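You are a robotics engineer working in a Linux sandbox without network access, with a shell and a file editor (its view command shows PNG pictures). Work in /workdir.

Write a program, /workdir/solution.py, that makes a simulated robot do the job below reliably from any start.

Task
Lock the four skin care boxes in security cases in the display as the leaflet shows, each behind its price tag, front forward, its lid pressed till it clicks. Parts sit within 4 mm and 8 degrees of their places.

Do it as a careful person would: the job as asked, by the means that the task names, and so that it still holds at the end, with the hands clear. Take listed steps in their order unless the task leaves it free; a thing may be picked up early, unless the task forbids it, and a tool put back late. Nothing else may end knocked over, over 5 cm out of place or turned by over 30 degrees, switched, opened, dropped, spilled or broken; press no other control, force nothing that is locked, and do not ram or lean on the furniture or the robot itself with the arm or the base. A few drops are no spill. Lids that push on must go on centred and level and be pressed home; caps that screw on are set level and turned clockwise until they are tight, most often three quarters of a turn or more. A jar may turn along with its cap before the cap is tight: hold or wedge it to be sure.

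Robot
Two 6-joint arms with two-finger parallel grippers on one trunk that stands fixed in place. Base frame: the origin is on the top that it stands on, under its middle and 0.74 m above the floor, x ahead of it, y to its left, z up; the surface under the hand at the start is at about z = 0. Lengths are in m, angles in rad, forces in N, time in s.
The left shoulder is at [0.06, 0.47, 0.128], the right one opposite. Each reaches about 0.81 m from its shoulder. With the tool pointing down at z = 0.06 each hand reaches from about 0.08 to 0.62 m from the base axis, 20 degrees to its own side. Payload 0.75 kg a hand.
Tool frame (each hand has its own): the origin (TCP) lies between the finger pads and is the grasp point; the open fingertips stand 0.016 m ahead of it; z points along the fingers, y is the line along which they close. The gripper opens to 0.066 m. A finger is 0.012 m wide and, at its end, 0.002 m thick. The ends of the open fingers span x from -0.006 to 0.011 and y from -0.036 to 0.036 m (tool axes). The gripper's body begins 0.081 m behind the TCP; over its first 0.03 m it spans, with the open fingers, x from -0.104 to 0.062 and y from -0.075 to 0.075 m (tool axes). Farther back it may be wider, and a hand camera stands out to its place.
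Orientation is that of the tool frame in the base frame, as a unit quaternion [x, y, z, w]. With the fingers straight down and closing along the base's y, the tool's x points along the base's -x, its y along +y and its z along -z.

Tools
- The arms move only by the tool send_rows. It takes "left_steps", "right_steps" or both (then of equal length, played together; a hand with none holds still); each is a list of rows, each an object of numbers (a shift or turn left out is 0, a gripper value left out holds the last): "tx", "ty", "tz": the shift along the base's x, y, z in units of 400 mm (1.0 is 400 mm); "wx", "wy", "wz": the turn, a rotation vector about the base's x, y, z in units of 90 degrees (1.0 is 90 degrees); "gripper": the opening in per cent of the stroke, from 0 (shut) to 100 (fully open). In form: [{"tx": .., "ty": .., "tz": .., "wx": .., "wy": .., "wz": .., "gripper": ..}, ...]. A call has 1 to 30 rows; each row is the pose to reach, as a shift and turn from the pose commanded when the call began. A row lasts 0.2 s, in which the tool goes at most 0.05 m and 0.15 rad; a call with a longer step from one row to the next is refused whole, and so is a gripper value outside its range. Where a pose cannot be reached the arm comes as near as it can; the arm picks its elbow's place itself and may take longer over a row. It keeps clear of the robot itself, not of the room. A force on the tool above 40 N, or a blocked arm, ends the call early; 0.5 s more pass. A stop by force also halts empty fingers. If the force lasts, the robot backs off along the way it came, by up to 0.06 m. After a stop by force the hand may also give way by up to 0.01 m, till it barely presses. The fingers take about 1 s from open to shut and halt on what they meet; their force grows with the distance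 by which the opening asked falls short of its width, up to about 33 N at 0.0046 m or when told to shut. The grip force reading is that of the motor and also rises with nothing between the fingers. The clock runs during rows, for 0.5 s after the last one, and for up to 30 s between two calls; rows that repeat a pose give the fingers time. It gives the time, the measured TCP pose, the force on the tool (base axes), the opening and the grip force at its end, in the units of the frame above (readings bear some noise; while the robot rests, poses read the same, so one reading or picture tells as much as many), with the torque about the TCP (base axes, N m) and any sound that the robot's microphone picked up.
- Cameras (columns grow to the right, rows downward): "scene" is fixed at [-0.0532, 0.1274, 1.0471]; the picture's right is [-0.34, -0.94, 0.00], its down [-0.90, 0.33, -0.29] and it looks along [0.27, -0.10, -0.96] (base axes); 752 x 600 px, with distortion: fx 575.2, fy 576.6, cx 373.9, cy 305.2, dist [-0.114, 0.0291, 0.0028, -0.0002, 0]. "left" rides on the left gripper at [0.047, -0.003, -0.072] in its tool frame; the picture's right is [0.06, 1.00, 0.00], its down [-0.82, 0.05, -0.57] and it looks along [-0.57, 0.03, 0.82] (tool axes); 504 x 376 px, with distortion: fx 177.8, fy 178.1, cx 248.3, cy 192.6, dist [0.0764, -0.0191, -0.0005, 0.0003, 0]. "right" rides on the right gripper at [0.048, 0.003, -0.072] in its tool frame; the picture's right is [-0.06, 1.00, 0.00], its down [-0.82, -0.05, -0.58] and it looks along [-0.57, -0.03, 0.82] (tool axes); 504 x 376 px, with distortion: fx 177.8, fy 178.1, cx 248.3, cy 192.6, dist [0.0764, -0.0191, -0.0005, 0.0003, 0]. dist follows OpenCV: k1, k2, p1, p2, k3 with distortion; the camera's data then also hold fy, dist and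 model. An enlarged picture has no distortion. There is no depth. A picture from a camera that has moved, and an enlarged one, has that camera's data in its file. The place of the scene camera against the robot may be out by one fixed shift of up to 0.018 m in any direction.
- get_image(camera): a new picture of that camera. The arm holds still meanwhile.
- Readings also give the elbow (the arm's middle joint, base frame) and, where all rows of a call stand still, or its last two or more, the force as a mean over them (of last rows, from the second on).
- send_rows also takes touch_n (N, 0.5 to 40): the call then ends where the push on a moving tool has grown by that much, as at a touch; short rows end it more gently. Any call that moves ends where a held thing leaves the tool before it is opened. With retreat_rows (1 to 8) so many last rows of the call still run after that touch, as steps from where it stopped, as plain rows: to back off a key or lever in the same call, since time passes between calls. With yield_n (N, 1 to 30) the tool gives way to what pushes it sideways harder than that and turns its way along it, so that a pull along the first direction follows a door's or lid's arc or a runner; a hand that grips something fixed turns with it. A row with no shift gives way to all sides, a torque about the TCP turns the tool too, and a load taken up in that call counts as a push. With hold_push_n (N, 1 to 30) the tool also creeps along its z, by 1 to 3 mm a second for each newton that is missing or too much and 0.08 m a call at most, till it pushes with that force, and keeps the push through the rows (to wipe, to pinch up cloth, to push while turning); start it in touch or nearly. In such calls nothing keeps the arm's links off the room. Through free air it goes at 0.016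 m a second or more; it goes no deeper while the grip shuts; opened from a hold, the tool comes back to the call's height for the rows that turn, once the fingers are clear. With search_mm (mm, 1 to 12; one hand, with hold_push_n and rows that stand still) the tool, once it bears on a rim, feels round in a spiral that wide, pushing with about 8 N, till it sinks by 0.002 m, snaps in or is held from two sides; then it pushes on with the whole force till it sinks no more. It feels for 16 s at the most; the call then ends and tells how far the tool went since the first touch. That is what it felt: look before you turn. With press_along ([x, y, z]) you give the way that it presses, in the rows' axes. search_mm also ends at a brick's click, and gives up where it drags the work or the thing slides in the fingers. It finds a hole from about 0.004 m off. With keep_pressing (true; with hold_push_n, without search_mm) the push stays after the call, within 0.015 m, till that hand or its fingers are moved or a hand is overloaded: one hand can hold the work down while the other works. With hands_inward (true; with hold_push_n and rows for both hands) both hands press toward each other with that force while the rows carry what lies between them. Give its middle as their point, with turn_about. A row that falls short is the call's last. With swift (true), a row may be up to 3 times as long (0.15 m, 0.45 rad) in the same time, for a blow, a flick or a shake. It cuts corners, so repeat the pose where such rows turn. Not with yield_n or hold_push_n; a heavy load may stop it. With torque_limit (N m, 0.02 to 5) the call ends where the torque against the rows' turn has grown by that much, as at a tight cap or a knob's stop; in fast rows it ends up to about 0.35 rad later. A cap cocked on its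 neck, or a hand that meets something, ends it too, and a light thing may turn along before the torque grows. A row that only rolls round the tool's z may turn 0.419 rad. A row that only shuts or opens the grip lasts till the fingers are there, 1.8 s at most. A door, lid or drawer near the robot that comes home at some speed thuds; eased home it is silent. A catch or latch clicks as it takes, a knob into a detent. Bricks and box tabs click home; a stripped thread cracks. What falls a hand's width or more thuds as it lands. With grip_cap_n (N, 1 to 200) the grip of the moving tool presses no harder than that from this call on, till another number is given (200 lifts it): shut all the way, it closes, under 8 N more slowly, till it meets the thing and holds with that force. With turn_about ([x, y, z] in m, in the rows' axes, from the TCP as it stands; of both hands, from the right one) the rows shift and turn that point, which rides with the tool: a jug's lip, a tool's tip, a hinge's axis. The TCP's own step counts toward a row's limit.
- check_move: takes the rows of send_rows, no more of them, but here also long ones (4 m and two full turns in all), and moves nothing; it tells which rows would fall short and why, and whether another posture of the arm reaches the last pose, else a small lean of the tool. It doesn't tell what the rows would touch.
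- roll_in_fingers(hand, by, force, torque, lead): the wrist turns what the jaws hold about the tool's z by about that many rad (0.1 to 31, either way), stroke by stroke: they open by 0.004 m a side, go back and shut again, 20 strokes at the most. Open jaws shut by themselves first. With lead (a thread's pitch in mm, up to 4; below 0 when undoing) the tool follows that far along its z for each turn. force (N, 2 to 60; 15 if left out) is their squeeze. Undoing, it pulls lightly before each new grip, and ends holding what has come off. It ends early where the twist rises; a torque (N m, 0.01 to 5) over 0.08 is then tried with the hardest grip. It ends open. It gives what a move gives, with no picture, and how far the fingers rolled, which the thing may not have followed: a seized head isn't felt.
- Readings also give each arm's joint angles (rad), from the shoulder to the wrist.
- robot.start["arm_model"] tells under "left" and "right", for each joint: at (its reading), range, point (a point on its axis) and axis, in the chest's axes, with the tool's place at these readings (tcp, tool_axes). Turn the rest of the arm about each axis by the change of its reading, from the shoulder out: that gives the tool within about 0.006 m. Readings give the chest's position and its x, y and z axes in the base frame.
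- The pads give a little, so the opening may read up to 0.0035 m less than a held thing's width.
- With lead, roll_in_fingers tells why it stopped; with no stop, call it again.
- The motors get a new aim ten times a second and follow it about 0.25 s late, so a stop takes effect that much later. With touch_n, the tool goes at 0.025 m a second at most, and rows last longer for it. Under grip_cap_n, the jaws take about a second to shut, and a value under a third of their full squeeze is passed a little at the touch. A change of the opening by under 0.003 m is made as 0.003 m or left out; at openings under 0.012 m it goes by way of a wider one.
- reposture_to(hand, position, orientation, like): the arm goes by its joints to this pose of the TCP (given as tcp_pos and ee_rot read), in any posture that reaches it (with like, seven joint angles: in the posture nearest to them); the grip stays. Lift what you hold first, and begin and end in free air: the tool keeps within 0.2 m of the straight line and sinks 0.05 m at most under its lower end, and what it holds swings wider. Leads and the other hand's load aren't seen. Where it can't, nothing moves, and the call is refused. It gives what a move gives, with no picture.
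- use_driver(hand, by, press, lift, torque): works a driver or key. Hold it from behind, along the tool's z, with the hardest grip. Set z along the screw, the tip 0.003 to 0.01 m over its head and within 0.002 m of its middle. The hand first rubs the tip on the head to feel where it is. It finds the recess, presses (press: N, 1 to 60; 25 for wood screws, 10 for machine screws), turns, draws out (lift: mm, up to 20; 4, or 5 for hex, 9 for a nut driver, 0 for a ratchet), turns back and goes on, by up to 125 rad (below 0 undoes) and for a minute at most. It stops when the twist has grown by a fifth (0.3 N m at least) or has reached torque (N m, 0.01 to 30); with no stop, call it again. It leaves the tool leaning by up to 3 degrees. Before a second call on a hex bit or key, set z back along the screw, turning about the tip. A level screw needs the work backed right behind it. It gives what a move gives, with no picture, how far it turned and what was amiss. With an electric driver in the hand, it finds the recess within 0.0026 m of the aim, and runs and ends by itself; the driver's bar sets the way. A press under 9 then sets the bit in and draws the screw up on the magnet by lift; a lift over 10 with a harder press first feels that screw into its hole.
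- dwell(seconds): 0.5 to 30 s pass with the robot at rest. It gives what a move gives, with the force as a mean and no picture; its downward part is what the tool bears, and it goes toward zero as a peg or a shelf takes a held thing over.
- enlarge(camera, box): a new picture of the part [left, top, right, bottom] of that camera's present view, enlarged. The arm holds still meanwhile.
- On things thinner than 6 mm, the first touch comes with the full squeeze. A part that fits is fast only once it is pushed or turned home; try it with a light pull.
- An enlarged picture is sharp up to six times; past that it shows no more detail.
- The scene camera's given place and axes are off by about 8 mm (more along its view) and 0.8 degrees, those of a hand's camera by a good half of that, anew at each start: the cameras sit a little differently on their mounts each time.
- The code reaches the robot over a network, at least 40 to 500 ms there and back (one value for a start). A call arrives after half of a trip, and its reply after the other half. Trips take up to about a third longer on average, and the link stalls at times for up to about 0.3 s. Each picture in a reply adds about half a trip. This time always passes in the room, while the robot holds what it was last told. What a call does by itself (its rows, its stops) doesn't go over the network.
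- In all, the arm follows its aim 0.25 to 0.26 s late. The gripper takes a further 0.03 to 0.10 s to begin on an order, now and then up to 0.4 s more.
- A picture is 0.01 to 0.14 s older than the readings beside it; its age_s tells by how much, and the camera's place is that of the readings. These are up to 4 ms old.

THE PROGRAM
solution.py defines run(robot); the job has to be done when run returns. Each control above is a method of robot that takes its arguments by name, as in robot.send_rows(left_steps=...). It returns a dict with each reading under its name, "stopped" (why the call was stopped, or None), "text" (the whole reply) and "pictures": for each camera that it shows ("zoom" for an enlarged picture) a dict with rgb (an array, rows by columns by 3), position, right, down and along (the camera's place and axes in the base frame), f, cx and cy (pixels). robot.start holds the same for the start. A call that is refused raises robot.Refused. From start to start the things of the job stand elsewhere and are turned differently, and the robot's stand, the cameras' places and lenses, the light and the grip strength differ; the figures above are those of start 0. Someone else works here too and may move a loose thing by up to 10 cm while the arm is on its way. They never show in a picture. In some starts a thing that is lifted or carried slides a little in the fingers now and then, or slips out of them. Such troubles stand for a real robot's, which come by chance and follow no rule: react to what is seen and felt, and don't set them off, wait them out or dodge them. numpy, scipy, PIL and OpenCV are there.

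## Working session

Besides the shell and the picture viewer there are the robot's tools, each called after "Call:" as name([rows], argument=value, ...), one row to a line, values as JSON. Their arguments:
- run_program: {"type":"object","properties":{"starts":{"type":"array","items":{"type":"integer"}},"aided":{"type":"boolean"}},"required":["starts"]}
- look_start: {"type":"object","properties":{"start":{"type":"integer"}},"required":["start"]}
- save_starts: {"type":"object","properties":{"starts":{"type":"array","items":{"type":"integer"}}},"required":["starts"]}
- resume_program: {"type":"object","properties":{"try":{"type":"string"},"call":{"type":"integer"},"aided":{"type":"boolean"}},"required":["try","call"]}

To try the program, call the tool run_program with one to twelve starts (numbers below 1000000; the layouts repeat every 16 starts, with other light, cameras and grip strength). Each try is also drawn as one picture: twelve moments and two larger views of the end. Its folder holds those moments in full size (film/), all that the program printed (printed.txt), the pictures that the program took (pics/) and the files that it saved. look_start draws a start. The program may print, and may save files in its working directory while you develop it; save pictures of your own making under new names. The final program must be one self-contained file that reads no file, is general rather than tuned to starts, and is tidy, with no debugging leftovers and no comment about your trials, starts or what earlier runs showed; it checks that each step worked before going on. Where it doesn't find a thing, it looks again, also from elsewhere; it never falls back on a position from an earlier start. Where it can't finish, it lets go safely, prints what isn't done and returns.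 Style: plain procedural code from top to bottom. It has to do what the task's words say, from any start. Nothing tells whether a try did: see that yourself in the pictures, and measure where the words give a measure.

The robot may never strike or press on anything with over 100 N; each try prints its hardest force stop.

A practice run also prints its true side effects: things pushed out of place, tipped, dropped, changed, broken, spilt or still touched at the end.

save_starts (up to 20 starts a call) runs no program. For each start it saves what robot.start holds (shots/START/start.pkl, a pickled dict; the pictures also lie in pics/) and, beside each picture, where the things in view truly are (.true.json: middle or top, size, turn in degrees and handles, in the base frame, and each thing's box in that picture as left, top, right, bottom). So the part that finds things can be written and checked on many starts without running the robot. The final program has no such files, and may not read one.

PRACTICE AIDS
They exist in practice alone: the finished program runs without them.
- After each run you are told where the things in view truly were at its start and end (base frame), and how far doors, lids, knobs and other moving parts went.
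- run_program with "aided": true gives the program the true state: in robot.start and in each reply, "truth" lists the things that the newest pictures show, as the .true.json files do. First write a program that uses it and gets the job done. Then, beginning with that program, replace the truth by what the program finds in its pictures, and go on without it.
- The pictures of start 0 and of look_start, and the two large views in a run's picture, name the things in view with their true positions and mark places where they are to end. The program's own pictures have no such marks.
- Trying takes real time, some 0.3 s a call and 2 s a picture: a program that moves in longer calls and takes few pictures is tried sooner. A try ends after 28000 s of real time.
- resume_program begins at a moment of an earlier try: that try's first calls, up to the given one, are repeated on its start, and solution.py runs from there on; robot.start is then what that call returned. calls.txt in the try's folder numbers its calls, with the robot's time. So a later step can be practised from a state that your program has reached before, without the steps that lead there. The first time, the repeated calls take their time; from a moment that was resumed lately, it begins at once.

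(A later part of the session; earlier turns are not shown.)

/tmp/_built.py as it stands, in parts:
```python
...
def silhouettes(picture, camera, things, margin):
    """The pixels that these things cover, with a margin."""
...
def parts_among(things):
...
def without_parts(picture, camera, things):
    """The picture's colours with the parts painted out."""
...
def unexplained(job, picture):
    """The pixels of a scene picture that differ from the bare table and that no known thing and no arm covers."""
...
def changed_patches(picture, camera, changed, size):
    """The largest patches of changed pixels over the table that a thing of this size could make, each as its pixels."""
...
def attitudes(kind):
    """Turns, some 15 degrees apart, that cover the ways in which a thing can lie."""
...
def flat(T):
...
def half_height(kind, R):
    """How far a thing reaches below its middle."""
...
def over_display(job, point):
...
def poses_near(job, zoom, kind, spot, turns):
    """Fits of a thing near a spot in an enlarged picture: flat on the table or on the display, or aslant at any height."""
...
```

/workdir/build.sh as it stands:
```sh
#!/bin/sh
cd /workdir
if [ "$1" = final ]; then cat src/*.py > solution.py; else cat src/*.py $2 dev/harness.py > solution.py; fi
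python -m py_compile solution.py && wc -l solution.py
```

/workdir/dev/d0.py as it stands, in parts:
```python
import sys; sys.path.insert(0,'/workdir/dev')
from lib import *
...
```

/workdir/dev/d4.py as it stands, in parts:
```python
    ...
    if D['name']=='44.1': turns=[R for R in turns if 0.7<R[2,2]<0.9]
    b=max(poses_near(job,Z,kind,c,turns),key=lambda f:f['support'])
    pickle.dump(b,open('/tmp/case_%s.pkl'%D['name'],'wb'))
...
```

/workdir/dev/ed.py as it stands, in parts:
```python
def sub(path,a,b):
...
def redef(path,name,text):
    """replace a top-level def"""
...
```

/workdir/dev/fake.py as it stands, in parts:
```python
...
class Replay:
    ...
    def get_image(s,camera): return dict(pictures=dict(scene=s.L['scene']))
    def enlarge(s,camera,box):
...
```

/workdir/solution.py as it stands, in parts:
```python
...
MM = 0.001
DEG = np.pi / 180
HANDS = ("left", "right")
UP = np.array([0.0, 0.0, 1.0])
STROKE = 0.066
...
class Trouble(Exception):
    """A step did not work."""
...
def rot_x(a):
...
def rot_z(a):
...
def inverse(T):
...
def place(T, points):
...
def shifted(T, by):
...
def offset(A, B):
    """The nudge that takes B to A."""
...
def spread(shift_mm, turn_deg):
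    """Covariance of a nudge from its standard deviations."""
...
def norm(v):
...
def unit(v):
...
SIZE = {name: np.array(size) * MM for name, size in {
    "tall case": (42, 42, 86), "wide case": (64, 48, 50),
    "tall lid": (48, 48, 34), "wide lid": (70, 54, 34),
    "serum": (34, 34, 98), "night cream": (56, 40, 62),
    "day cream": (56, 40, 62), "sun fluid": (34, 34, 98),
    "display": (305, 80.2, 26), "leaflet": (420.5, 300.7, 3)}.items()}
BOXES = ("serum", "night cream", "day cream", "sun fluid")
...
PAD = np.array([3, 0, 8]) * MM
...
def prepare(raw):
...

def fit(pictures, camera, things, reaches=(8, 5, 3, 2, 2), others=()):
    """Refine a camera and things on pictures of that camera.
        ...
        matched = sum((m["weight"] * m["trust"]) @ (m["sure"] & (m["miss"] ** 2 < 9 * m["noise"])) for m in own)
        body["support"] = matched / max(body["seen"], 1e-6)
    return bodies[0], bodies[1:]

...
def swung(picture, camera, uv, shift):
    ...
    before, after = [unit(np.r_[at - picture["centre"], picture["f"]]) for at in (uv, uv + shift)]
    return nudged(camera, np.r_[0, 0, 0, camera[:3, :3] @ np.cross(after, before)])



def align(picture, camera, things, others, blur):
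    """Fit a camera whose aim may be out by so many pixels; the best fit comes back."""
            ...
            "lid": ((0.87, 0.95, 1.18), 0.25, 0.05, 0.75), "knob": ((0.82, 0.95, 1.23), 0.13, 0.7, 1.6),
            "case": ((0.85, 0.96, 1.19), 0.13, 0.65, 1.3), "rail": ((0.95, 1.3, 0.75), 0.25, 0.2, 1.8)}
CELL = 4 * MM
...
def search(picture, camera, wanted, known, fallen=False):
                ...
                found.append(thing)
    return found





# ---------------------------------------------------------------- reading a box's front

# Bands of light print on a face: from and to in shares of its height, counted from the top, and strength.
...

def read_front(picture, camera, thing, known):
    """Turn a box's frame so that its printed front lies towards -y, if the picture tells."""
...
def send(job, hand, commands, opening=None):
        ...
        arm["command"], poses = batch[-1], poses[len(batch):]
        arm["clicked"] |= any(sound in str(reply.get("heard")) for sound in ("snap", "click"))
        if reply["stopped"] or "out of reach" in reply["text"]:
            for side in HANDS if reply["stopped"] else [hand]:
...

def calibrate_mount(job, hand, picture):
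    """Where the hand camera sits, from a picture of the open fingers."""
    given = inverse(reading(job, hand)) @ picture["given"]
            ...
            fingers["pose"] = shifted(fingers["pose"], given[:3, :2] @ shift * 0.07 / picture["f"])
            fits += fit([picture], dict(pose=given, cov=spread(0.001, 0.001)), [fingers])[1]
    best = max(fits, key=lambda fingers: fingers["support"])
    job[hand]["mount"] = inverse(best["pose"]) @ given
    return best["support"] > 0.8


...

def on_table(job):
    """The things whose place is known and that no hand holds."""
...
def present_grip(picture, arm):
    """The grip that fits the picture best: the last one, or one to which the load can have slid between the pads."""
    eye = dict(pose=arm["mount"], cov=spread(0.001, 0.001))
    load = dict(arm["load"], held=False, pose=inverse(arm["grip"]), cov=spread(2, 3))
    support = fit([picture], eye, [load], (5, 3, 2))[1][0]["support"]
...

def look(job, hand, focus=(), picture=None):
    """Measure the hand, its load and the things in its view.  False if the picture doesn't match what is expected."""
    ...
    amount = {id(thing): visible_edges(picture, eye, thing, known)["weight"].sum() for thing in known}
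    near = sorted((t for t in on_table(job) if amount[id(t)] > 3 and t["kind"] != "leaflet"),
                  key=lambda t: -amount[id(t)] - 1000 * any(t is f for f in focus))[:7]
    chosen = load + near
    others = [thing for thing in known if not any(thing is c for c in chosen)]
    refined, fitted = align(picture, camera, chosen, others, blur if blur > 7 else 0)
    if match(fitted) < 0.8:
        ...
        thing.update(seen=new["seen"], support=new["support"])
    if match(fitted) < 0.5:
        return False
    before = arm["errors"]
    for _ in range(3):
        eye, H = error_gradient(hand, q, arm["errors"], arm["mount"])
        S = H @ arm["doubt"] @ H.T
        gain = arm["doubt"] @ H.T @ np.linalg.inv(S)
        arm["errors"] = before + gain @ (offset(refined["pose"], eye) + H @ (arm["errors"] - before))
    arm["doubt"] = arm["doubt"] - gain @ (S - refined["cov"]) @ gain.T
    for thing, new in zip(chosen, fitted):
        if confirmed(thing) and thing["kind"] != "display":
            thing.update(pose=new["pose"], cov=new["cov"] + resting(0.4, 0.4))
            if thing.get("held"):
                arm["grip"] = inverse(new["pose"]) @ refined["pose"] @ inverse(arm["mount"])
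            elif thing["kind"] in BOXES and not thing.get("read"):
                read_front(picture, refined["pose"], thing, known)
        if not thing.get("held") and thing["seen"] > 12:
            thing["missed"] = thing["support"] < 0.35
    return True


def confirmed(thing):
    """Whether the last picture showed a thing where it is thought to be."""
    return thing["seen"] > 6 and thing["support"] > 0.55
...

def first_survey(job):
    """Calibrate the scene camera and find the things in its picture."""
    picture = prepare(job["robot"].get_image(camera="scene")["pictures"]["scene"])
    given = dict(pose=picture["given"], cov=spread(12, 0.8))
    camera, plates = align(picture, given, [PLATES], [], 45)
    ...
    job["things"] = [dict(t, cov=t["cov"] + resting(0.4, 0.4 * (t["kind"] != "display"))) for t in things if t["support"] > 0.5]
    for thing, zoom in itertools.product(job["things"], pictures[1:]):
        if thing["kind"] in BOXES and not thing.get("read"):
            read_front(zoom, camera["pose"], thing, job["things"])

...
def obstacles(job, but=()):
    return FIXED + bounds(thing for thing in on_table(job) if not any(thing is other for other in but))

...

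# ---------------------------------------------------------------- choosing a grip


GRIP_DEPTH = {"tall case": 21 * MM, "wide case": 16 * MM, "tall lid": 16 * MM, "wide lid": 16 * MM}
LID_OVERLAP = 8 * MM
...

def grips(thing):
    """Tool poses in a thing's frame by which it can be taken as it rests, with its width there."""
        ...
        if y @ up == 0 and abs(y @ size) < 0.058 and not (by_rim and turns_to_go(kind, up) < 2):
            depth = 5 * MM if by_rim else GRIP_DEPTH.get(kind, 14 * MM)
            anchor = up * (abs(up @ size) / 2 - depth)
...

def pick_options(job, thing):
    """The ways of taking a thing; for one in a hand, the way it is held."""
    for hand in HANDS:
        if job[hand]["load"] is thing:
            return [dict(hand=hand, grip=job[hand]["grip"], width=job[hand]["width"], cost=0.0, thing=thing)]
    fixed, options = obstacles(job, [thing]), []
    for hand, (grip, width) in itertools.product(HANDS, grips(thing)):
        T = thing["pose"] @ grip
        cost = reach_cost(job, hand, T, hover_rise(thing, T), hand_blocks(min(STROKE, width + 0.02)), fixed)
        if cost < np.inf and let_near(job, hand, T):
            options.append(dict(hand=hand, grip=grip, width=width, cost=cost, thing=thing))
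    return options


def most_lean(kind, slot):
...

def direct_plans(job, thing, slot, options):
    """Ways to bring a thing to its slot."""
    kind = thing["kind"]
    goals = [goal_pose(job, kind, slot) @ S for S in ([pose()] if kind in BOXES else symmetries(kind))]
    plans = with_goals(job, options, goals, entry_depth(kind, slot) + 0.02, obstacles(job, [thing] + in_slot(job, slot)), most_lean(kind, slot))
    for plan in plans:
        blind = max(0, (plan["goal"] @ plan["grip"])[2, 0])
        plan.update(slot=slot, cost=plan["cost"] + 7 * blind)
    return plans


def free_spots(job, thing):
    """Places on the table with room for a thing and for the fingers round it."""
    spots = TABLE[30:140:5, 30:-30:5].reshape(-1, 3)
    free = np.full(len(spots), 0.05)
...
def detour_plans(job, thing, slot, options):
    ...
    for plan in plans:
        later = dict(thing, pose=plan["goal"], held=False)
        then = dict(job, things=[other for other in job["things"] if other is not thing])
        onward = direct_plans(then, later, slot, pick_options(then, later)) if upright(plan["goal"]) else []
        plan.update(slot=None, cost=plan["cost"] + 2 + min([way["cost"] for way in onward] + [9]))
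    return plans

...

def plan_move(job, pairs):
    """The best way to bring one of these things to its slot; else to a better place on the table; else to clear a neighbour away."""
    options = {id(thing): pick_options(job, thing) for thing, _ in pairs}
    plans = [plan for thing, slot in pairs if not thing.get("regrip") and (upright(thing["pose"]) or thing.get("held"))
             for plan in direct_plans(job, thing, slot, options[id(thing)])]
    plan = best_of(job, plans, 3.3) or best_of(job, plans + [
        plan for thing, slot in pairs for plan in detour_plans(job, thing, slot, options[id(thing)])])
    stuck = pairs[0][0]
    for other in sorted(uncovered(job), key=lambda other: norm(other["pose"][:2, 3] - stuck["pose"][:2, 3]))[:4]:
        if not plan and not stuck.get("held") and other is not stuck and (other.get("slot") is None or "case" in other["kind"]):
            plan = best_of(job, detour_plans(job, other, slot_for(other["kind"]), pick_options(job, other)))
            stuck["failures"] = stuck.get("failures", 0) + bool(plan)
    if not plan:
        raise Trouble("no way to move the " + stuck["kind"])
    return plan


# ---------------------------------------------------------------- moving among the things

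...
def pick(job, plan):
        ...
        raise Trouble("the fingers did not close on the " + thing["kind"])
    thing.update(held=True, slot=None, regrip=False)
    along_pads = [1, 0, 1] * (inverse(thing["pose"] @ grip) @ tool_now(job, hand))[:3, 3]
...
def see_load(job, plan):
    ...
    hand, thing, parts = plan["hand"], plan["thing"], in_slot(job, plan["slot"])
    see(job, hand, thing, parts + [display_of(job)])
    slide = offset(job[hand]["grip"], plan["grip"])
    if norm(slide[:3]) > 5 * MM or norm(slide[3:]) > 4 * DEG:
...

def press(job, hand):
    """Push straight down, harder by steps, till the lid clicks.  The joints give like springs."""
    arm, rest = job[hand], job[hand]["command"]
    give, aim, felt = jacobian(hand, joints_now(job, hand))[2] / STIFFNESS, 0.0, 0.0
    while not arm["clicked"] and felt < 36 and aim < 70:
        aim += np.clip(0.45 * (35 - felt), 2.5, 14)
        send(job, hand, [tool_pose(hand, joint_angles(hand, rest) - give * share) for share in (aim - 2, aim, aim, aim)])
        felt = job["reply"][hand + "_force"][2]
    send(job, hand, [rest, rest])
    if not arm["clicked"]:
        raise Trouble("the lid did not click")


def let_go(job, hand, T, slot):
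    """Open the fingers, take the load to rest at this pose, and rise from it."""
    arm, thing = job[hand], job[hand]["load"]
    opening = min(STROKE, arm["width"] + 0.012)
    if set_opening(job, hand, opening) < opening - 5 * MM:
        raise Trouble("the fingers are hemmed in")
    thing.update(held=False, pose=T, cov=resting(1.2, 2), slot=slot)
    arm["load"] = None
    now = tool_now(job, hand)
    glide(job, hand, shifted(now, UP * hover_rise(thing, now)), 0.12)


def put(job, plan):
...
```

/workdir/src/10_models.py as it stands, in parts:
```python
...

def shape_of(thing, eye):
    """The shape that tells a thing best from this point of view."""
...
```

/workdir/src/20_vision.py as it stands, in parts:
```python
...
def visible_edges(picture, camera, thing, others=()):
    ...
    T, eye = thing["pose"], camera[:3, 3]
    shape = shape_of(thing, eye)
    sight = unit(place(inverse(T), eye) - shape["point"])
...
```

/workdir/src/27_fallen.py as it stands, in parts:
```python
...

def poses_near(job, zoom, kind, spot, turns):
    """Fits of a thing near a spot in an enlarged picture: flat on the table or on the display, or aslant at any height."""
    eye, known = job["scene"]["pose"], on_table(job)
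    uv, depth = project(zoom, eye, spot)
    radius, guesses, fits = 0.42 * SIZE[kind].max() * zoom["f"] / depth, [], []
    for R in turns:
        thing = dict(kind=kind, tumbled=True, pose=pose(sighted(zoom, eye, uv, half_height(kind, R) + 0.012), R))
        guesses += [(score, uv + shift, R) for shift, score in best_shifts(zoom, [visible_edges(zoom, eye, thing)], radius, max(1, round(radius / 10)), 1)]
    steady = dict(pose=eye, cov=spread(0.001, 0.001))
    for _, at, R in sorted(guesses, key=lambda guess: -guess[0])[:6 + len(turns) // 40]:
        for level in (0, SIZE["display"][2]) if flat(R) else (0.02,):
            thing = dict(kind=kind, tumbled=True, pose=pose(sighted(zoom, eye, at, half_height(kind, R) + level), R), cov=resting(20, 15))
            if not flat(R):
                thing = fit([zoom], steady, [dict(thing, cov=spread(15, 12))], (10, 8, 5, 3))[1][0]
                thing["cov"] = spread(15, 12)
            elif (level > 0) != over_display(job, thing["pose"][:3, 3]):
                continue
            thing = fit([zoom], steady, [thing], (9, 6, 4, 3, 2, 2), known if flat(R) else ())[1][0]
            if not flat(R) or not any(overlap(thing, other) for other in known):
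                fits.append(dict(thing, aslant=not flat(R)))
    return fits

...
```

View /workdir/view/f1.png

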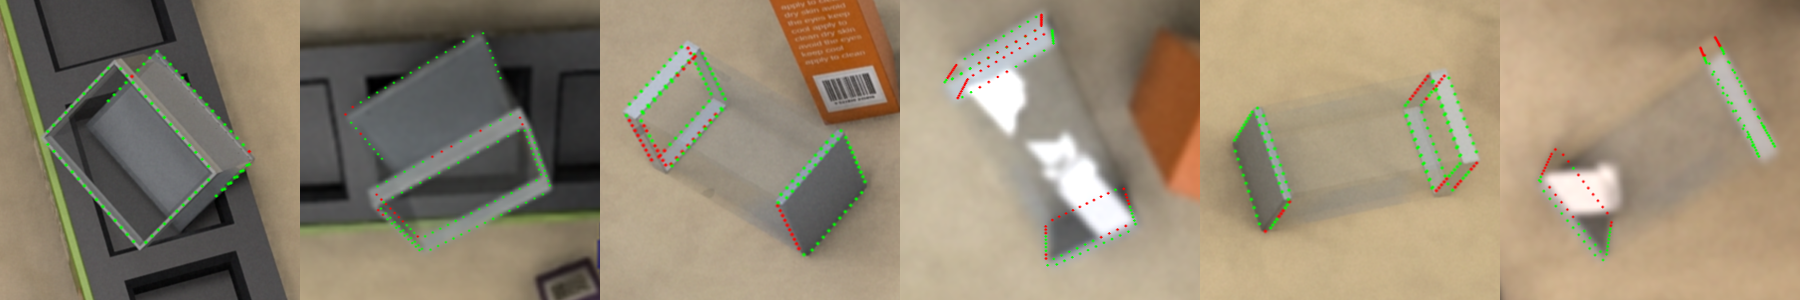

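```bash
cd /workdir && cat > /tmp/e2.py <<'EOF'
import sys; sys.path.insert(0,'/workdir/dev')
from ed import *
redef('10_models','shape_of','''def side_on(thing, eye):
    """Whether a thing is a fallen case that is seen from the side."""
    T = thing["pose"]
    return bool(thing.get("tumbled") and "case" in thing["kind"] and unit(eye - T[:3, 3]) @ T[:3, 2] < 0.75)
''')
sub('20_vision','shape = shape_of(thing, eye)','shape = SHAPE[thing["kind"] + " side on" * side_on(thing, eye)]')
sub('20_vision','''        body["support"] = matched / max(body["seen"], 1e-6)
''','''        body["support"] = min(1, matched / max(body["seen"], 1e-6) * (1.25 if side_on(body, eye[:3, 3]) else 1))
''')
sub('20_vision','''def fit(pictures,''','''def steady(T):
    """A camera whose pose is not to be refined."""
    return dict(pose=T, cov=spread(0.001, 0.001))


def fit(pictures,''')
sub('20_vision','''np.cross(after, before)])



''','''np.cross(after, before)])


''')
sub('25_search','"case": ((0.85, 0.96, 1.19), 0.13, 0.65, 1.3)','"case": ((0.85, 0.96, 1.19), 0.13, 0.5, 1.3)')
sub('25_search','''    return found





# ---------------------------------------------------------------- reading a box's front
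''','''    return found


# ---------------------------------------------------------------- reading a box's front and a lid's top
''')
redef('25_search','read_front','''def read_front(picture, camera, thing, others):
    """Turn a box's frame so that its printed front lies towards -y, if the picture tells."""
    kind = thing["kind"]
    poses = [thing["pose"] @ S for S in symmetries(kind, thing.get("tumbled", False))]
    scores = np.array([print_match(picture, camera, kind, T, PRINT_FRONT[kind], others)
                       + print_match(picture, camera, kind, T @ pose(R=rot_z(np.pi)), PRINT_BACK, others) for T in poses])
    second, best = np.sort(scores)[-2:]
    if best > 0.62 and best - second > 0.25:
        thing.update(pose=poses[scores.argmax()], read=True)


def read_knob(picture, camera, thing, others):
    """Turn a lid's frame so that its knob lies towards +z, if the picture tells."""
    T, top = thing["pose"], SIZE[thing["kind"]][2] / 2
    sight = unit(camera[:3, 3] - T[:3, 3])
    away, facing = sorted([T, T @ pose(-UP * LID_KNOB, rot_x(np.pi))], key=lambda T: T[:3, 2] @ sight)
    points = place(facing, np.r_[circle(0, 0, top, 6 * MM, 8), circle(0, 0, top - LID_KNOB, 17 * MM, 8)])
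    uv = project(picture, camera, points)[0]
    if facing[:3, 2] @ sight > 0.35 and in_view(picture, uv).all() and not hidden(camera[:3, 3], points, solid_blocks(others), MM).any():
        knob, face = (pixels_at(picture["rgb"], uv.reshape(2, 8, 2)) @ LIGHT + 3)
        true = facing if np.sort(knob / face)[2] > 1.25 else away
        thing.update(pose=shifted(true, UP * (T[2, 3] - true[2, 3])), read=True)


def unread(thing):
    """Whether a thing's outline leaves open which way round it is."""
    return not thing.get("read") and (thing["kind"] in BOXES or "lid" in thing["kind"] and thing.get("tumbled", False))


def read(picture, camera, thing, known):
    if unread(thing):
        (read_front if thing["kind"] in BOXES else read_knob)(picture, camera, thing, [other for other in known if other is not thing])
''')

redef('27_fallen','poses_near','''def poses_near(job, zoom, kind, spot, turns):
    """Fits of a thing near a spot in an enlarged picture: flat on the table or on the display, or aslant at any height."""
    eye, known = job["scene"]["pose"], on_table(job)
    uv, depth = project(zoom, eye, spot)
    radius, guesses, fits = 0.42 * SIZE[kind].max() * zoom["f"] / depth, [], []
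    for R in turns:
        thing = dict(kind=kind, tumbled=True, pose=pose(sighted(zoom, eye, uv, half_height(kind, R) + 0.012), R))
        shifts = best_shifts(zoom, [visible_edges(zoom, eye, thing)], radius, max(1, round(radius / 10)), 1)
        guesses += [(score, uv + shift, R) for shift, score in shifts]
    for _, at, R in sorted(guesses, key=lambda guess: -guess[0])[:8 + len(turns) // 40]:
        for level in (0, SIZE["display"][2]) if flat(R) else (0.02,):
            thing = dict(kind=kind, tumbled=True, aslant=not flat(R), cov=resting(20, 15) if flat(R) else spread(15, 12),
                         pose=pose(sighted(zoom, eye, at, half_height(kind, R) + level), R))
            if thing["aslant"]:
                thing["pose"] = fit([zoom], steady(eye), [thing], (10, 8, 5, 3))[1][0]["pose"]
                fits += fit([zoom], steady(eye), [thing], (9, 6, 4, 3, 2, 2))[1]
            elif (level > 0) == over_display(job, thing["pose"][:3, 3]):
                thing = fit([zoom], steady(eye), [thing], (9, 6, 4, 3, 2, 2), known)[1][0]
                fits += [] if any(overlap(thing, other) for other in known) else [thing]
    return fits
''')
redef('27_fallen','rate','''def rated(zoom, eye, thing, covers):
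    """A fit with its merit: by its edges, by its colour and by the share of the changed pixels that it covers."""
    colour = min(1, 0.55 + filled(zoom, eye, thing, []) * 0.9) * (filled(zoom, eye, thing, []) > 0.1)
    merit = thing["support"] * min(1, thing["seen"] / 20) * colour * min(1, 0.2 + covers)
    return dict(thing, merit=merit - 0.06 * thing["aslant"], zoom=zoom)


def fits_in_scene(job, picture, kind, enough):
    """The poses in which the scene camera may show a missing thing, the likeliest first.  The search ends at a merit that is enough."""
    eye, known, fits = job["scene"]["pose"], on_table(job), []
    for slot in seats_for(job, kind):
        thing = dict(kind=kind, aslant=False, pose=goal_pose(job, kind, slot), cov=resting(2, 3))
        zoom = enlarged(job, picture, thing["pose"][:3, 3], 4.5)
        fits.append(rated(zoom, eye, fit([zoom], steady(eye), [thing], (9, 6, 4, 3, 2), known)[1][0], 1))
    patches = changed_patches(picture, eye, unexplained(job, picture), SIZE[kind].max())
    patches += [np.argwhere(silhouettes(picture, eye, [other], 0))[:, ::-1] for other in known if other.get("missed")]
    patches = [(patch.astype(int), sighted(picture, eye, patch.mean(axis=0), 0.03)) for patch in patches if len(patch)]
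    zooms = [enlarged(job, picture, spot, 4.5) for _, spot in patches]
    for aslant, ((patch, spot), zoom) in itertools.product((False, True), zip(patches, zooms)):
        if not aslant or max([thing["merit"] for thing in fits] + [0]) < enough:
            for thing in poses_near(job, zoom, kind, spot, [R for R in attitudes(kind) if flat(R) != aslant]):
                fits.append(rated(zoom, eye, thing, silhouettes(picture, eye, [thing], 3 * MM)[patch[:, 1], patch[:, 0]].mean()))
    distinct = []
    for thing in sorted(fits, key=lambda thing: -thing["merit"]):
        if thing["merit"] > 0.3 and not any(within(thing["pose"], other["pose"], kind, 6 * MM, 8 * DEG) for other in distinct):
            distinct.append(thing)
    return distinct[:5]


def turned_like(T, like, kind):
    """Among the poses that give a thing the same outline, the one that is turned most like another."""
    return min((T @ S for S in symmetries(kind, kind in BOXES)), key=lambda T: norm(offset(T, like)[3:]))


def within(T, other, kind, shift, turn):
    d = offset(turned_like(T, other, kind), other)
    return norm(d[:3]) < shift and norm(d[3:]) < turn


def cross_checked(job, picture, camera, guess):
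    """A fit in the scene camera's picture, refined and rated anew in a hand camera's, which tells its distance."""
    ray, kind = unit(guess["pose"][:3, 3] - job["scene"]["pose"][:3, 3]), guess["kind"]
    loose = spread(1.5, 5)
    loose[:3, :3] += np.outer(ray, ray) * (10 * MM) ** 2
    starts = [] if guess["aslant"] else [dict(guess, cov=resting(2, 3))]
    starts += [dict(guess, pose=shifted(guess["pose"], ray * depth), cov=loose, aslant=True) for depth in np.arange(-96, 37, 12) * MM]
    fits = [fit([picture], camera, [start], (8, 5, 3, 2, 2), on_table(job))[1][0] for start in starts
            if start["pose"][2, 3] > half_height(kind, start["pose"]) - 8 * MM]
    most = max([thing["seen"] for thing in fits] + [20])
    for thing in fits:
        thing["support"] *= min(1, thing["seen"] / (0.5 * most))
        thing["merit"] = (guess["merit"] + thing["support"] - 0.08 * thing["aslant"]) / 2
    return max(fits, key=lambda thing: thing["merit"], default=dict(guess, merit=0))
''')

# eyes
sub('40_eyes','fits += fit([picture], dict(pose=given, cov=spread(0.001, 0.001)), [fingers])[1]','fits += fit([picture], steady(given), [fingers])[1]')
sub('40_eyes','''    eye = dict(pose=arm["mount"], cov=spread(0.001, 0.001))
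''','''    eye = steady(arm["mount"])
''')
sub('40_eyes','''    near = sorted((t for t in on_table(job) if amount[id(t)] > 3 and t["kind"] != "leaflet"),
                  key=lambda t: -amount[id(t)] - 1000 * any(t is f for f in focus))[:7]
    chosen = load + near
    others = [thing for thing in known if not any(thing is c for c in chosen)]
''','''    near = [t for t in on_table(job) if amount[id(t)] > 3 and t["kind"] != "leaflet" and (among(t, focus) or not t.get("missed"))]
    chosen = load + sorted(near, key=lambda t: -amount[id(t)] - 1000 * among(t, focus))[:7]
    others = [thing for thing in known if not among(thing, chosen)]
''')
sub('40_eyes','''    if match(fitted) < 0.5:
        return False
    before = arm["errors"]
    for _ in range(3):
        eye, H = error_gradient(hand, q, arm["errors"], arm["mount"])
        S = H @ arm["doubt"] @ H.T
        gain = arm["doubt"] @ H.T @ np.linalg.inv(S)
        arm["errors"] = before + gain @ (offset(refined["pose"], eye) + H @ (arm["errors"] - before))
    arm["doubt"] = arm["doubt"] - gain @ (S - refined["cov"]) @ gain.T
    for thing, new in zip(chosen, fitted):
        if confirmed(thing) and thing["kind"] != "display":
            thing.update(pose=new["pose"], cov=new["cov"] + resting(0.4, 0.4))
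            if thing.get("held"):
                arm["grip"] = inverse(new["pose"]) @ refined["pose"] @ inverse(arm["mount"])
            elif thing["kind"] in BOXES and not thing.get("read"):
                read_front(picture, refined["pose"], thing, known)
        if not thing.get("held") and thing["seen"] > 12:
            thing["missed"] = thing["support"] < 0.35
    return True
''','''    for thing, new in zip(load, fitted):
        if confirmed(thing):
            arm["grip"] = inverse(new["pose"]) @ refined["pose"] @ inverse(arm["mount"])
            thing["pose"] = new["pose"] if match(fitted) >= 0.5 else tool_now(job, hand) @ inverse(arm["grip"])
    if match(fitted) < 0.5:
        return False
    learn_errors(arm, hand, q, refined)
    for thing, new in list(zip(chosen, fitted))[len(load):]:
        if confirmed(thing) and thing["kind"] != "display":
            thing.update(pose=new["pose"], cov=new["cov"] + resting(0.4, 0.4))
            read(picture, refined["pose"], thing, known)
        if thing["seen"] > 12 and thing["kind"] != "display":
            thing["missed"] = thing["support"] < 0.35
    return True
''')
sub('40_eyes','''def look(job''','''def learn_errors(arm, hand, q, camera):
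    """Correct an arm's errors by the measured pose of its camera."""
    before = arm["errors"]
    for _ in range(3):
        eye, H = error_gradient(hand, q, arm["errors"], arm["mount"])
        S = H @ arm["doubt"] @ H.T
        gain = arm["doubt"] @ H.T @ np.linalg.inv(S)
        arm["errors"] = before + gain @ (offset(camera["pose"], eye) + H @ (arm["errors"] - before))
    arm["doubt"] = arm["doubt"] - gain @ (S - camera["cov"]) @ gain.T


def look(job''')
sub('40_eyes','''def on_table(job):''','''def among(thing, things):
    return any(thing is other for other in things)


def without(job, thing):
    """The job as it would stand without this thing."""
    return dict(job, things=[other for other in job["things"] if other is not thing])


def on_table(job):''')
sub('40_eyes','''    for thing, zoom in itertools.product(job["things"], pictures[1:]):
        if thing["kind"] in BOXES and not thing.get("read"):
            read_front(zoom, camera["pose"], thing, job["things"])''','''    job["bare"] = without_parts(picture, camera["pose"], job["things"])
    for thing, zoom in itertools.product(job["things"], pictures[1:]):
        read(zoom, camera["pose"], thing, job["things"])''')
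sub('40_eyes','''def first_survey(job):
    """Calibrate the scene camera and find the things in its picture."""
    picture = prepare(job["robot"].get_image(camera="scene")["pictures"]["scene"])
''','''def scene_picture(job):
    return prepare(job["robot"].get_image(camera="scene")["pictures"]["scene"])


def first_survey(job):
    """Calibrate the scene camera and find the things in its picture."""
    picture = scene_picture(job)
''')
sub('35_motion','''        arm["clicked"] |= any(sound in str(reply.get("heard")) for sound in ("snap", "click"))
''','''        if arm["load"] and any(sound in str(reply.get("heard")) for sound in ("snap", "click")):
            arm["load"]["clicked"] = True
''')
EOF
python /tmp/e2.py
cat > src/70_find.py <<'EOF'


# ---------------------------------------------------------------- looking again

HEADINGS = np.arange(8) * np.pi / 4


def visit(job, point, headings, back, height, focus=()):
    """Take the hand that gets there best to where its camera looks at a point from one of these headings."""
    views = [(hand, pose(point * [1, 1, 0] + rot_z(a) @ (back, 0, height), rot_z(a) @ rot_x(np.pi))) for hand in HANDS for a in headings]
    views = [(hand, T) for hand, T in views if room(joints_for(job, hand, T)) > 0.06
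             and clearance([T], hand_blocks(STROKE), obstacles(job)) > 0.02 and let_near(job, hand, T)]
    if not views:
        return None
    hand, T = max(views, key=lambda view: min(room(joints_for(job, *view)), 0.5) - 0.1 * job[view[0]]["parked"])
    park(job, other_hand(hand))
    travel(job, hand, T, STROKE, height)
    look(job, hand, focus)
    return hand


def go_round(job, thing):
    """Look at a thing from its sides till its print or its knob tells which way round it is."""
    T, kind = thing["pose"], thing["kind"]
    axes = [2] if "lid" in kind else [1, 0] if SIZE[kind][0] == SIZE[kind][1] else [1]
    sides = [np.arctan2(sign * T[1, i], sign * T[0, i]) for sign in (-1, 1) for i in axes]
    for (turn, height), side in itertools.product(((0, 0.15), (0.6, 0.15), (-0.6, 0.15), (0, 0.2)), sides):
        if unread(thing) and not thing.get("missed"):
            visit(job, thing["pose"][:3, 3], [side + turn], 0.1, height, [thing])
    if thing.get("missed") or unread(thing) and thing.get("failures", 0) < 2:
        raise Trouble("it is not seen which way round the %s is" % kind)


def absent(job):
    """The kinds of the things whose place isn't known, one entry a thing."""
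    there = [thing["kind"] for thing in job["things"] if not thing.get("lost")]
    return [kind for kind in COUNT if kind != "leaflet" for _ in range(COUNT[kind] - there.count(kind))]


def uncovered(job):
    """The parts that lie loose or uppermost in their slot."""
    return [thing for thing in parts_among(on_table(job)) if thing.get("slot") is None or in_slot(job, thing["slot"])[-1] is thing]


def take_in(job, thing, found):
    """Enter where a thing was found.  One that has fallen truly into its place may stay there."""
    before, kind, T = dict(thing), thing["kind"], found["pose"]
    tumbled = not upright(T) or "case" not in kind and (before.get("tumbled", False) or "lid" in kind)
    thing.update(pose=T, cov=found["cov"] + resting(1, 1), lost=False, missed=False, read=False, slot=None, tumbled=tumbled)
    for slot in seats_for(job, kind) if "pose" in before else ():
        goal = goal_pose(job, kind, slot)
        if "case" in kind:
            seated = within(T, goal, kind, 2 * MM, 3 * DEG)
        elif kind in BOXES:
            seated = kind in parts_of(slot) and before.get("read") and norm(offset(before["pose"], goal)[3:]) < 25 * DEG
        else:
            seated = before.get("clicked")
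        if seated and within(T, goal, kind, 4 * MM, 7 * DEG):
            thing.update(pose=turned_like(T, goal, kind), slot=slot, read=True, tumbled=False)


def check_in_scene(job, picture, thing):
    """See whether the scene camera shows a thing where it is thought to be; where that isn't plain, enlarge."""
    others = on_table(without(job, thing))
    _, (new,) = fit([picture], job["scene"], [dict(thing, cov=resting(1, 1.5))], (2, 2), others)
    if new["support"] < 0.8 or thing.get("missed"):
        zoom = enlarged(job, picture, thing["pose"][:3, 3], 4.5)
        _, (new,) = fit([zoom], job["scene"], [dict(thing, cov=thing["cov"] + resting(3, 4))], (10, 7, 4, 3, 2), others)
        if new["seen"] > 20:
            thing["missed"] = new["support"] < 0.65
        if new["seen"] > 20 and not thing["missed"] and thing.get("slot") is None:
            thing.update(pose=new["pose"], cov=new["cov"] + resting(1.5, 1))


def examine(job, thing, fits):
    """Have a hand camera look at the likeliest fit from the far side, and rate all the fits anew."""
    before, point = dict(thing), fits[0]["pose"][:3, 3]
    away, height = np.arctan2(*(point - job["scene"]["pose"][:3, 3])[1::-1]), max(0.16, point[2] + 0.11)
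    try:
        thing.update(pose=fits[0]["pose"], lost=False, missed=True)
        hand = visit(job, point, away + HEADINGS[:5] - np.pi / 2, 0.08, height) or visit(job, point, HEADINGS, 0.02, height + 0.04)
        if hand:
            fits = [cross_checked(without(job, thing), job[hand]["picture"], job[hand]["eye"], guess) for guess in fits]
            park(job, hand)
    finally:
        thing.update(pose=before["pose"], lost=before.get("lost"), missed=before.get("missed"))
    return sorted(fits, key=lambda found: -found["merit"])


def find_again(job, picture, thing):
    """Search the scene camera's picture for a thing.  Next to others it may rest on them, which takes a second view to tell."""
    rest, eye = without(job, thing), job["scene"]["pose"]
    fits = fits_in_scene(rest, picture, thing["kind"], 0.85 if thing.get("failures", 0) < 3 else 2)
    if fits and (fits[0]["aslant"] or fits[0]["merit"] < 0.7
                 or (silhouettes(picture, eye, fits[:1], 0) & silhouettes(picture, eye, on_table(rest), 0)).any()):
        fits = examine(job, thing, fits)
    if fits and fits[0]["merit"] > 0.55:
        take_in(job, thing, fits[0])
        read(fits[0]["zoom"], eye, thing, on_table(job))


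def survey(job):
    """Check the things in the scene camera's picture, and search it for those that are no longer where they were."""
    for hand in HANDS:
        park(job, hand)
    picture = scene_picture(job)
    for thing in uncovered(job):
        check_in_scene(job, picture, thing)
    for thing in sorted(job["things"], key=lambda thing: not thing.get("lost")):
        if thing.get("missed") and not thing.get("lost"):
            check_in_scene(job, picture, thing)
        if thing.get("missed") or thing.get("lost"):
            find_again(job, picture, thing)


def hunt(job):
    """Look with the hand cameras for what the scene camera doesn't show, first where it was last."""
    for thing in [thing for thing in on_table(job) if thing.get("missed")]:
        hand = visit(job, thing["pose"][:3, 3], HEADINGS, 0.02, 0.19, [thing])
        thing.update(missed=False, lost=thing.get("slot") is None and not (hand and confirmed(thing)))
    places = [thing["pose"][:3, 3] for thing in job["things"] if thing.get("lost")]
    places += [np.array([x, y * side, 0]) for x, y in ((0.14, 0.15), (0.32, 0.1), (0.26, 0.34), (0.42, 0.28), (0.25, 0.5)) for side in (1, -1)]
    for point in places:
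        hand = visit(job, point, HEADINGS, 0.02, 0.19) if absent(job) else None
        fallen = any(thing.get("lost") and thing.get("tumbled") for thing in job["things"])
        for found in search(job[hand]["picture"], job[hand]["eye"], absent(job), on_table(job), fallen) if hand else ():
            lost = [thing for thing in job["things"] if thing.get("lost") and thing["kind"] == found["kind"]]
            if found["merit"] > 0.65:
                thing = lost[0] if lost else dict(kind=found["kind"])
                job["things"] += [] if lost else [thing]
                take_in(job, thing, found)
EOF
cat > /tmp/e3.py <<'EOF'
import sys; sys.path.insert(0,'/workdir/dev')
from ed import *
sub('50_plan','bounds(thing for thing in on_table(job) if not any(thing is other for other in but))','bounds(thing for thing in on_table(job) if not among(thing, but))')
sub('50_plan','''choosing a grip


GRIP''','''choosing a grip

GRIP''')
sub('50_plan','''def grips(thing):''','''def grips(thing, shallow):''')
sub('50_plan','depth = 5 * MM if by_rim else','depth = 3 * MM if shallow else 5 * MM if by_rim else')
redef('50_plan','pick_options','''def pick_options(job, thing):
    """The ways of taking a thing, by its very top if need be; for one in a hand, the way it is held."""
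    for hand in HANDS:
        if job[hand]["load"] is thing:
            return [dict(hand=hand, grip=job[hand]["grip"], width=job[hand]["width"], cost=0.0, thing=thing)]
    fixed, options = obstacles(job, [thing]), []
    for shallow in (False, True) if thing.get("tumbled") or thing.get("failures") else (False,):
        for hand, (grip, width) in itertools.product(HANDS if not options else (), grips(thing, shallow)):
            T = thing["pose"] @ grip
            cost = reach_cost(job, hand, T, hover_rise(thing, T), hand_blocks(min(STROKE, width + 0.02)), fixed)
            if cost < np.inf and let_near(job, hand, T):
                options.append(dict(hand=hand, grip=grip, width=width, cost=cost + 3 * shallow, thing=thing))
    return options
''')
sub('50_plan','''def direct_plans(''','''def seats_for(job, kind):
    """The slots that wait for a part of this size."""
    waiting = [parts_of(slot)[len(in_slot(job, slot)):][:1] for slot in range(len(POCKETS))]
    return [slot for slot, parts in enumerate(waiting) for part in parts if np.array_equal(SIZE[part], SIZE[kind])]


def in_the_way(job, thing, slot):
    """The loose parts that lie where a thing has to pass into its slot."""
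    kind = thing["kind"]
    way = [shifted(goal_pose(job, kind, slot), UP * h) for h in np.linspace(0, entry_depth(kind, slot) + 0.015, 4)]
    return [other for other in parts_among(on_table(without(job, thing)))
            if other.get("slot") is None and clearance(way, [(pose(), SIZE[kind])], bounds([other])) < MM]


def direct_plans(''')
redef('50_plan','direct_plans','''def direct_plans(job, thing, slot, options):
    """Ways to bring a thing to its slot, held near its top."""
    kind = thing["kind"]
    if unread(thing) or in_the_way(job, thing, slot):
        return []
    options = [option for option in options if place(option["grip"], PAD)[2] > SIZE[kind][2] / 2 - 23.5 * MM]
    goals = [goal_pose(job, kind, slot) @ S for S in ([pose()] if kind in BOXES else symmetries(kind))]
    fixed = obstacles(job, [thing] + in_slot(job, slot))
    plans = with_goals(job, options, goals, entry_depth(kind, slot) + 0.02, fixed, most_lean(kind, slot))
    for plan in plans:
        blind = max(0, (plan["goal"] @ plan["grip"])[2, 0])
        plan.update(slot=slot, cost=plan["cost"] + 7 * blind)
    return plans
''')
sub('50_plan','''        later = dict(thing, pose=plan["goal"], held=False)
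        then = dict(job, things=[other for other in job["things"] if other is not thing])
        onward = direct_plans(then, later, slot, pick_options(then, later)) if upright(plan["goal"]) else []
        plan.update(slot=None, cost=plan["cost"] + 2 + min([way["cost"] for way in onward] + [9]))
''','''        then, later = without(job, thing), dict(kind=kind, pose=plan["goal"], read=True)
        onward = direct_plans(then, later, slot, pick_options(then, later)) if upright(plan["goal"]) else []
        plan.update(slot=None, cost=plan["cost"] + 2 + min([way["cost"] for way in onward] + [9]), helps=bool(onward))
''')
redef('50_plan','plan_move','''def plan_move(job, pairs):
    """The best way to bring one of these things to its slot; else to a better place on the table; else to clear a neighbour away."""
    options = {id(thing): pick_options(job, thing) for thing, _ in pairs}
    plans = [plan for thing, slot in pairs if not thing.get("regrip") for plan in direct_plans(job, thing, slot, options[id(thing)])]
    plan = best_of(job, plans, 3.3) or best_of(job, plans + [
        plan for thing, slot in pairs for plan in detour_plans(job, thing, slot, options[id(thing)])
        if plan["helps"] or thing.get("held") or thing.get("tumbled")])
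    stuck, slot = pairs[0]
    places = np.array([stuck["pose"][:2, 3], goal_pose(job, stuck["kind"], slot)[:2, 3]])
    neighbours = [other for other in uncovered(job) if other is not stuck and (other.get("slot") is None or "case" in other["kind"])]
    for other in sorted(neighbours, key=lambda other: norm(places - other["pose"][:2, 3]).min())[:4]:
        if not plan and not stuck.get("held"):
            plan = best_of(job, detour_plans(job, other, slot_for(other["kind"]), pick_options(job, other)))
            stuck["failures"] = stuck.get("failures", 0) + bool(plan)
    if not plan:
        raise Trouble("no way to move the " + stuck["kind"])
    return plan
''')
sub('60_act','''    thing.update(held=True, slot=None, regrip=False)''','''    thing.update(held=True, slot=None, regrip=False, clicked=False)''')
sub('60_act','''    see(job, hand, thing, parts + [display_of(job)])
''','''    placed = look(job, hand, [thing, display_of(job)] + parts)
    if not confirmed(thing) or not placed and plan["slot"] is not None:
        raise Trouble("the %s is not seen in the fingers and over its place" % thing["kind"])
''')
redef('60_act','see','''def see(job, hand, thing):
    """Look, and make sure that a thing is where it is thought to be and that none has gone from beside it."""
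    if not look(job, hand, [thing]) or not confirmed(thing):
        thing["missed"] = True
        raise Trouble("the %s is not seen where it was" % thing["kind"])
''')
sub('60_act','''is thought to be and that none has gone from beside it."""''','''is thought to be."""''')
redef('60_act','press','''def press(job, hand):
    """Push straight down, harder by steps, till the lid clicks.  The joints give like springs."""
    lid, rest = job[hand]["load"], job[hand]["command"]
    give, aim, felt = jacobian(hand, joints_now(job, hand))[2] / STIFFNESS, 0.0, 0.0
    while not lid["clicked"] and felt < 36 and aim < 70:
        aim += np.clip(0.45 * (35 - felt), 2.5, 14)
        send(job, hand, [tool_pose(hand, joint_angles(hand, rest) - give * share) for share in (aim - 2, aim, aim, aim)])
        felt = job["reply"][hand + "_force"][2]
    send(job, hand, [rest, rest])
    if not lid["clicked"]:
        raise Trouble("the lid did not click")
''')
redef('60_act','let_go','''def let_go(job, hand, T, slot):
    """Open the fingers, take the load to rest at this pose, and rise from it."""
    arm, thing = job[hand], job[hand]["load"]
    opening = min(STROKE, arm["width"] + 0.012)
    if set_opening(job, hand, opening) < opening - 5 * MM and thing["kind"] in BOXES and slot is not None:
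        raise Trouble("the fingers are hemmed in")
    doubt = 0 if slot is not None else doubt_at(job, hand, joints_now(job, hand))
    thing.update(held=False, pose=T, cov=resting(1.2 + doubt / MM, 2), slot=slot, tumbled=not upright(T) or unread(thing) and thing.get("tumbled"))
    arm["load"] = None
    now = tool_now(job, hand)
    glide(job, hand, shifted(now, UP * hover_rise(thing, now)), 0.12)
''')
redef('60_act','put','''def lock(job, plan):
    """Take a lid down over its box and press it home.  Once it has clicked, nothing but letting go is left."""
    hand, lid = plan["hand"], plan["thing"]
    try:
        enter(job, plan, entry_depth(lid["kind"], plan["slot"]), 2.5 * MM)
        enter(job, plan, LID_OVERLAP, 0.8 * MM)
        press(job, hand)
    except Trouble:
        if not lid["clicked"]:
            raise
        if tool_now(job, hand)[2, 3] > (seat_of(job, plan) @ job[hand]["grip"])[2, 3] + 4 * MM:
            glide(job, hand, seat_of(job, plan) @ job[hand]["grip"], 0.03)


def put(job, plan):
    hand, thing, slot = plan["hand"], plan["thing"], plan["slot"]
    arm, kind = job[hand], thing["kind"]
    entry = 0 if slot is None else entry_depth(kind, slot)
    travel(job, hand, shifted(plan["goal"], UP * (entry + 0.015)) @ arm["grip"])
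    see_load(job, plan)
    if slot is None:
        glide(job, hand, plan["goal"] @ arm["grip"], 0.04)
    elif "lid" in kind:
        lock(job, plan)
    else:
        enter(job, plan, entry, 1.2 * MM)
        seat = seat_of(job, plan)
        rim = seat[2, 3] - SIZE[kind][2] / 2 + entry
        tips = place(seat @ arm["grip"], FINGERTIPS)[:, 2].min()
        glide(job, hand, shifted(seat, UP * max(0.7 * MM, rim + 5 * MM - tips)) @ arm["grip"])
    let_go(job, hand, seat_of(job, plan), slot)
    if not look(job, hand, [thing]) or thing["support"] < 0.5:
        thing["missed"] = True
        raise Trouble("the %s is not seen where it was set down" % kind)
''')
EOF
python /tmp/e3.py
cat > src/90_main.py <<'EOF'


# ---------------------------------------------------------------- the job

MOST_FAILURES = 8


def begin(robot):
    """Clear the scene camera's view, find the things and calibrate the hands."""
    job = dict(robot=robot, reply=robot.start, things=[])
    for hand in HANDS:
        job[hand] = dict(errors=np.zeros(len(ERROR_SIZE)), doubt=np.diag(ERROR_SIZE ** 2), looked_at=np.zeros(6),
                         load=None, opening=STROKE, lag_up=LAG_UP.copy(), lag_down=LAG_DOWN.copy(), parked=True)
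        reposture(job, hand, parking(hand))
    first_survey(job)
    for hand in HANDS:
        at_start, picture = dict(job, reply=robot.start), prepare(robot.start["pictures"][hand])
        support, job[hand]["mount"] = camera_mount(at_start, hand, picture)
        if support < 0.8:
            again, mount = camera_mount(job, hand, prepare(robot.get_image(camera=hand)["pictures"][hand]))
            job[hand]["mount"] = mount if again > support else job[hand]["mount"]
        look(at_start, hand, picture=mask_fingers(at_start, hand, picture))
    return job


def next_pairs(job):
    """The loose parts of the first step that isn't finished, each with a slot that waits for it.  A fallen part comes first."""
    loose = [thing for thing in job["things"] if thing.get("held")] or [
        thing for thing in on_table(job) if thing.get("slot") is None and thing.get("failures", 0) < MOST_FAILURES]
    for step in range(3):
        pairs = [(thing, slot) for slot in range(len(POCKETS)) for thing in loose
                 if len(in_slot(job, slot)) == step and thing["kind"] == parts_of(slot)[step]]
        if pairs:
            return [pair for pair in pairs if pair[0].get("tumbled") and pair[0].get("failures", 0) < 4] or pairs
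    return []


def recover(job):
    """After a step that failed: rise clear, and find out what the hands hold and where the things are."""
    for hand in HANDS:
        arm, load = job[hand], job[hand]["load"]
        if load and not grasping(job, hand, arm["width"]):
            load.update(pose=tool_now(job, hand) @ inverse(arm["grip"]), held=False, lost=True, tumbled=True)
            arm["load"] = load = None
        if not arm["parked"]:
            if not load:
                set_opening(job, hand, max(job["reply"][hand + "_width"], arm["opening"]))
            now = tool_now(job, hand)
            glide(job, hand, shifted(now, UP * max(0.01, 0.16 - now[2, 3])))
            if load:
                if not arm["synced"]:
                    reposture(job, hand, reading(job, hand))
                look(job, hand)
                return
    if "display" not in absent(job):
        survey(job)
    hunt(job)


def work(job):
    """Move part after part; after any trouble, and once at the end, look everything over."""
    robot, troubled, checked = job["robot"], bool(absent(job)), False
    for _ in range(70):
        thing = None
        try:
            if troubled or any(other.get("missed") for other in on_table(job)):
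                recover(job)
            pairs = [] if "display" in absent(job) else next_pairs(job)
            if not pairs and checked:
                return
            troubled = checked = not pairs
            for thing, _ in pairs:
                if unread(thing) and not thing.get("held"):
                    go_round(job, thing)
            if pairs:
                thing = pairs[0][0]
                plan = plan_move(job, pairs)
                thing = plan["thing"]
                if not thing.get("held"):
                    pick(job, plan)
                put(job, plan)
        except (Trouble, robot.Refused):
            troubled = True
            if thing:
                thing["failures"] = thing.get("failures", 0) + 1
                thing["regrip"] = thing.get("held", False) and thing["failures"] % 3 == 0


def clear_hand(job, hand):
    """Set what a hand still holds down on the nearest free spot, as it hangs, and take the hand away."""
    arm, load = job[hand], job[hand]["load"]
    if load:
        T, spots = tool_now(job, hand) @ inverse(arm["grip"]), free_spots(job, load)[0]
        goal = pose(spots[norm(spots - T[:3, 3]).argmin()] + UP * half_height(load["kind"], T), T[:3, :3])
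        travel(job, hand, shifted(goal, UP * 0.02) @ arm["grip"])
        glide(job, hand, goal @ arm["grip"], 0.03)
        let_go(job, hand, goal, None)
    park(job, hand)


def run(robot):
    job = begin(robot)
    work(job)
    for hand in HANDS:
        try:
            clear_hand(job, hand)
        except (Trouble, robot.Refused) as trouble:
            print("Not done: the %s hand is not clear (%s)." % (hand, trouble))
    for slot, (_, _, box) in enumerate(POCKETS):
        for kind in parts_of(slot)[len(in_slot(job, slot)):]:
            print("Not done: the %s is not in its place behind the %s tag." % (kind, box))
    if all(len(in_slot(job, slot)) == 3 for slot in range(len(POCKETS))):
        print("All four boxes are locked in their cases.")
EOF
cat > /tmp/e4.py <<'EOF'
import sys; sys.path.insert(0,'/workdir/dev')
from ed import *
sub('40_eyes','def calibrate_mount(job, hand, picture):\n    """Where the hand camera sits, from a picture of the open fingers."""','def camera_mount(job, hand, picture):\n    """How well a picture shows the open fingers, and where the hand camera sits by them."""')
sub('40_eyes','''    best = max(fits, key=lambda fingers: fingers["support"])
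    job[hand]["mount"] = inverse(best["pose"]) @ given
    return best["support"] > 0.8
''','''    best = max(fits, key=lambda fingers: fingers["support"], default=dict(support=0, pose=pose()))
    return best["support"], inverse(best["pose"]) @ given if best["support"] > 0.4 else given
''')
EOF
python /tmp/e4.py; ./build.sh final; python -m pyflakes solution.py 2>&1 | head; cat dev/fake.py | head -50
```

```text
1954 solution.py
python3.13: No module named pyflakes
from lib import *
class Replay:
    def __init__(s,L): s.L=L; s.start=L['start']; s.n=0
    def get_image(s,camera): return dict(pictures=dict(scene=s.L['scene']))
    def enlarge(s,camera,box):
        P=prepare(s.L['scene']); c=(np.array(box[:2])+box[2:])/2; s.n+=1
        z=min(s.L['zooms'],key=lambda z:norm(project(P,P['given'],np.array(z['position'])+np.array(z['along'])+np.array(z['right'])*(376-z['cx'])/z['f']+np.array(z['down'])*(300-z['cy'])/z['f'])[0]-c))
        return dict(pictures=dict(zoom=z))
def new_job(robot):
    job=dict(robot=robot,reply=robot.start)
    for h in HANDS: job[h]=dict(errors=np.zeros(26),doubt=np.diag(ERROR_SIZE**2),looked_at=np.zeros(6),load=None)
    return job
```

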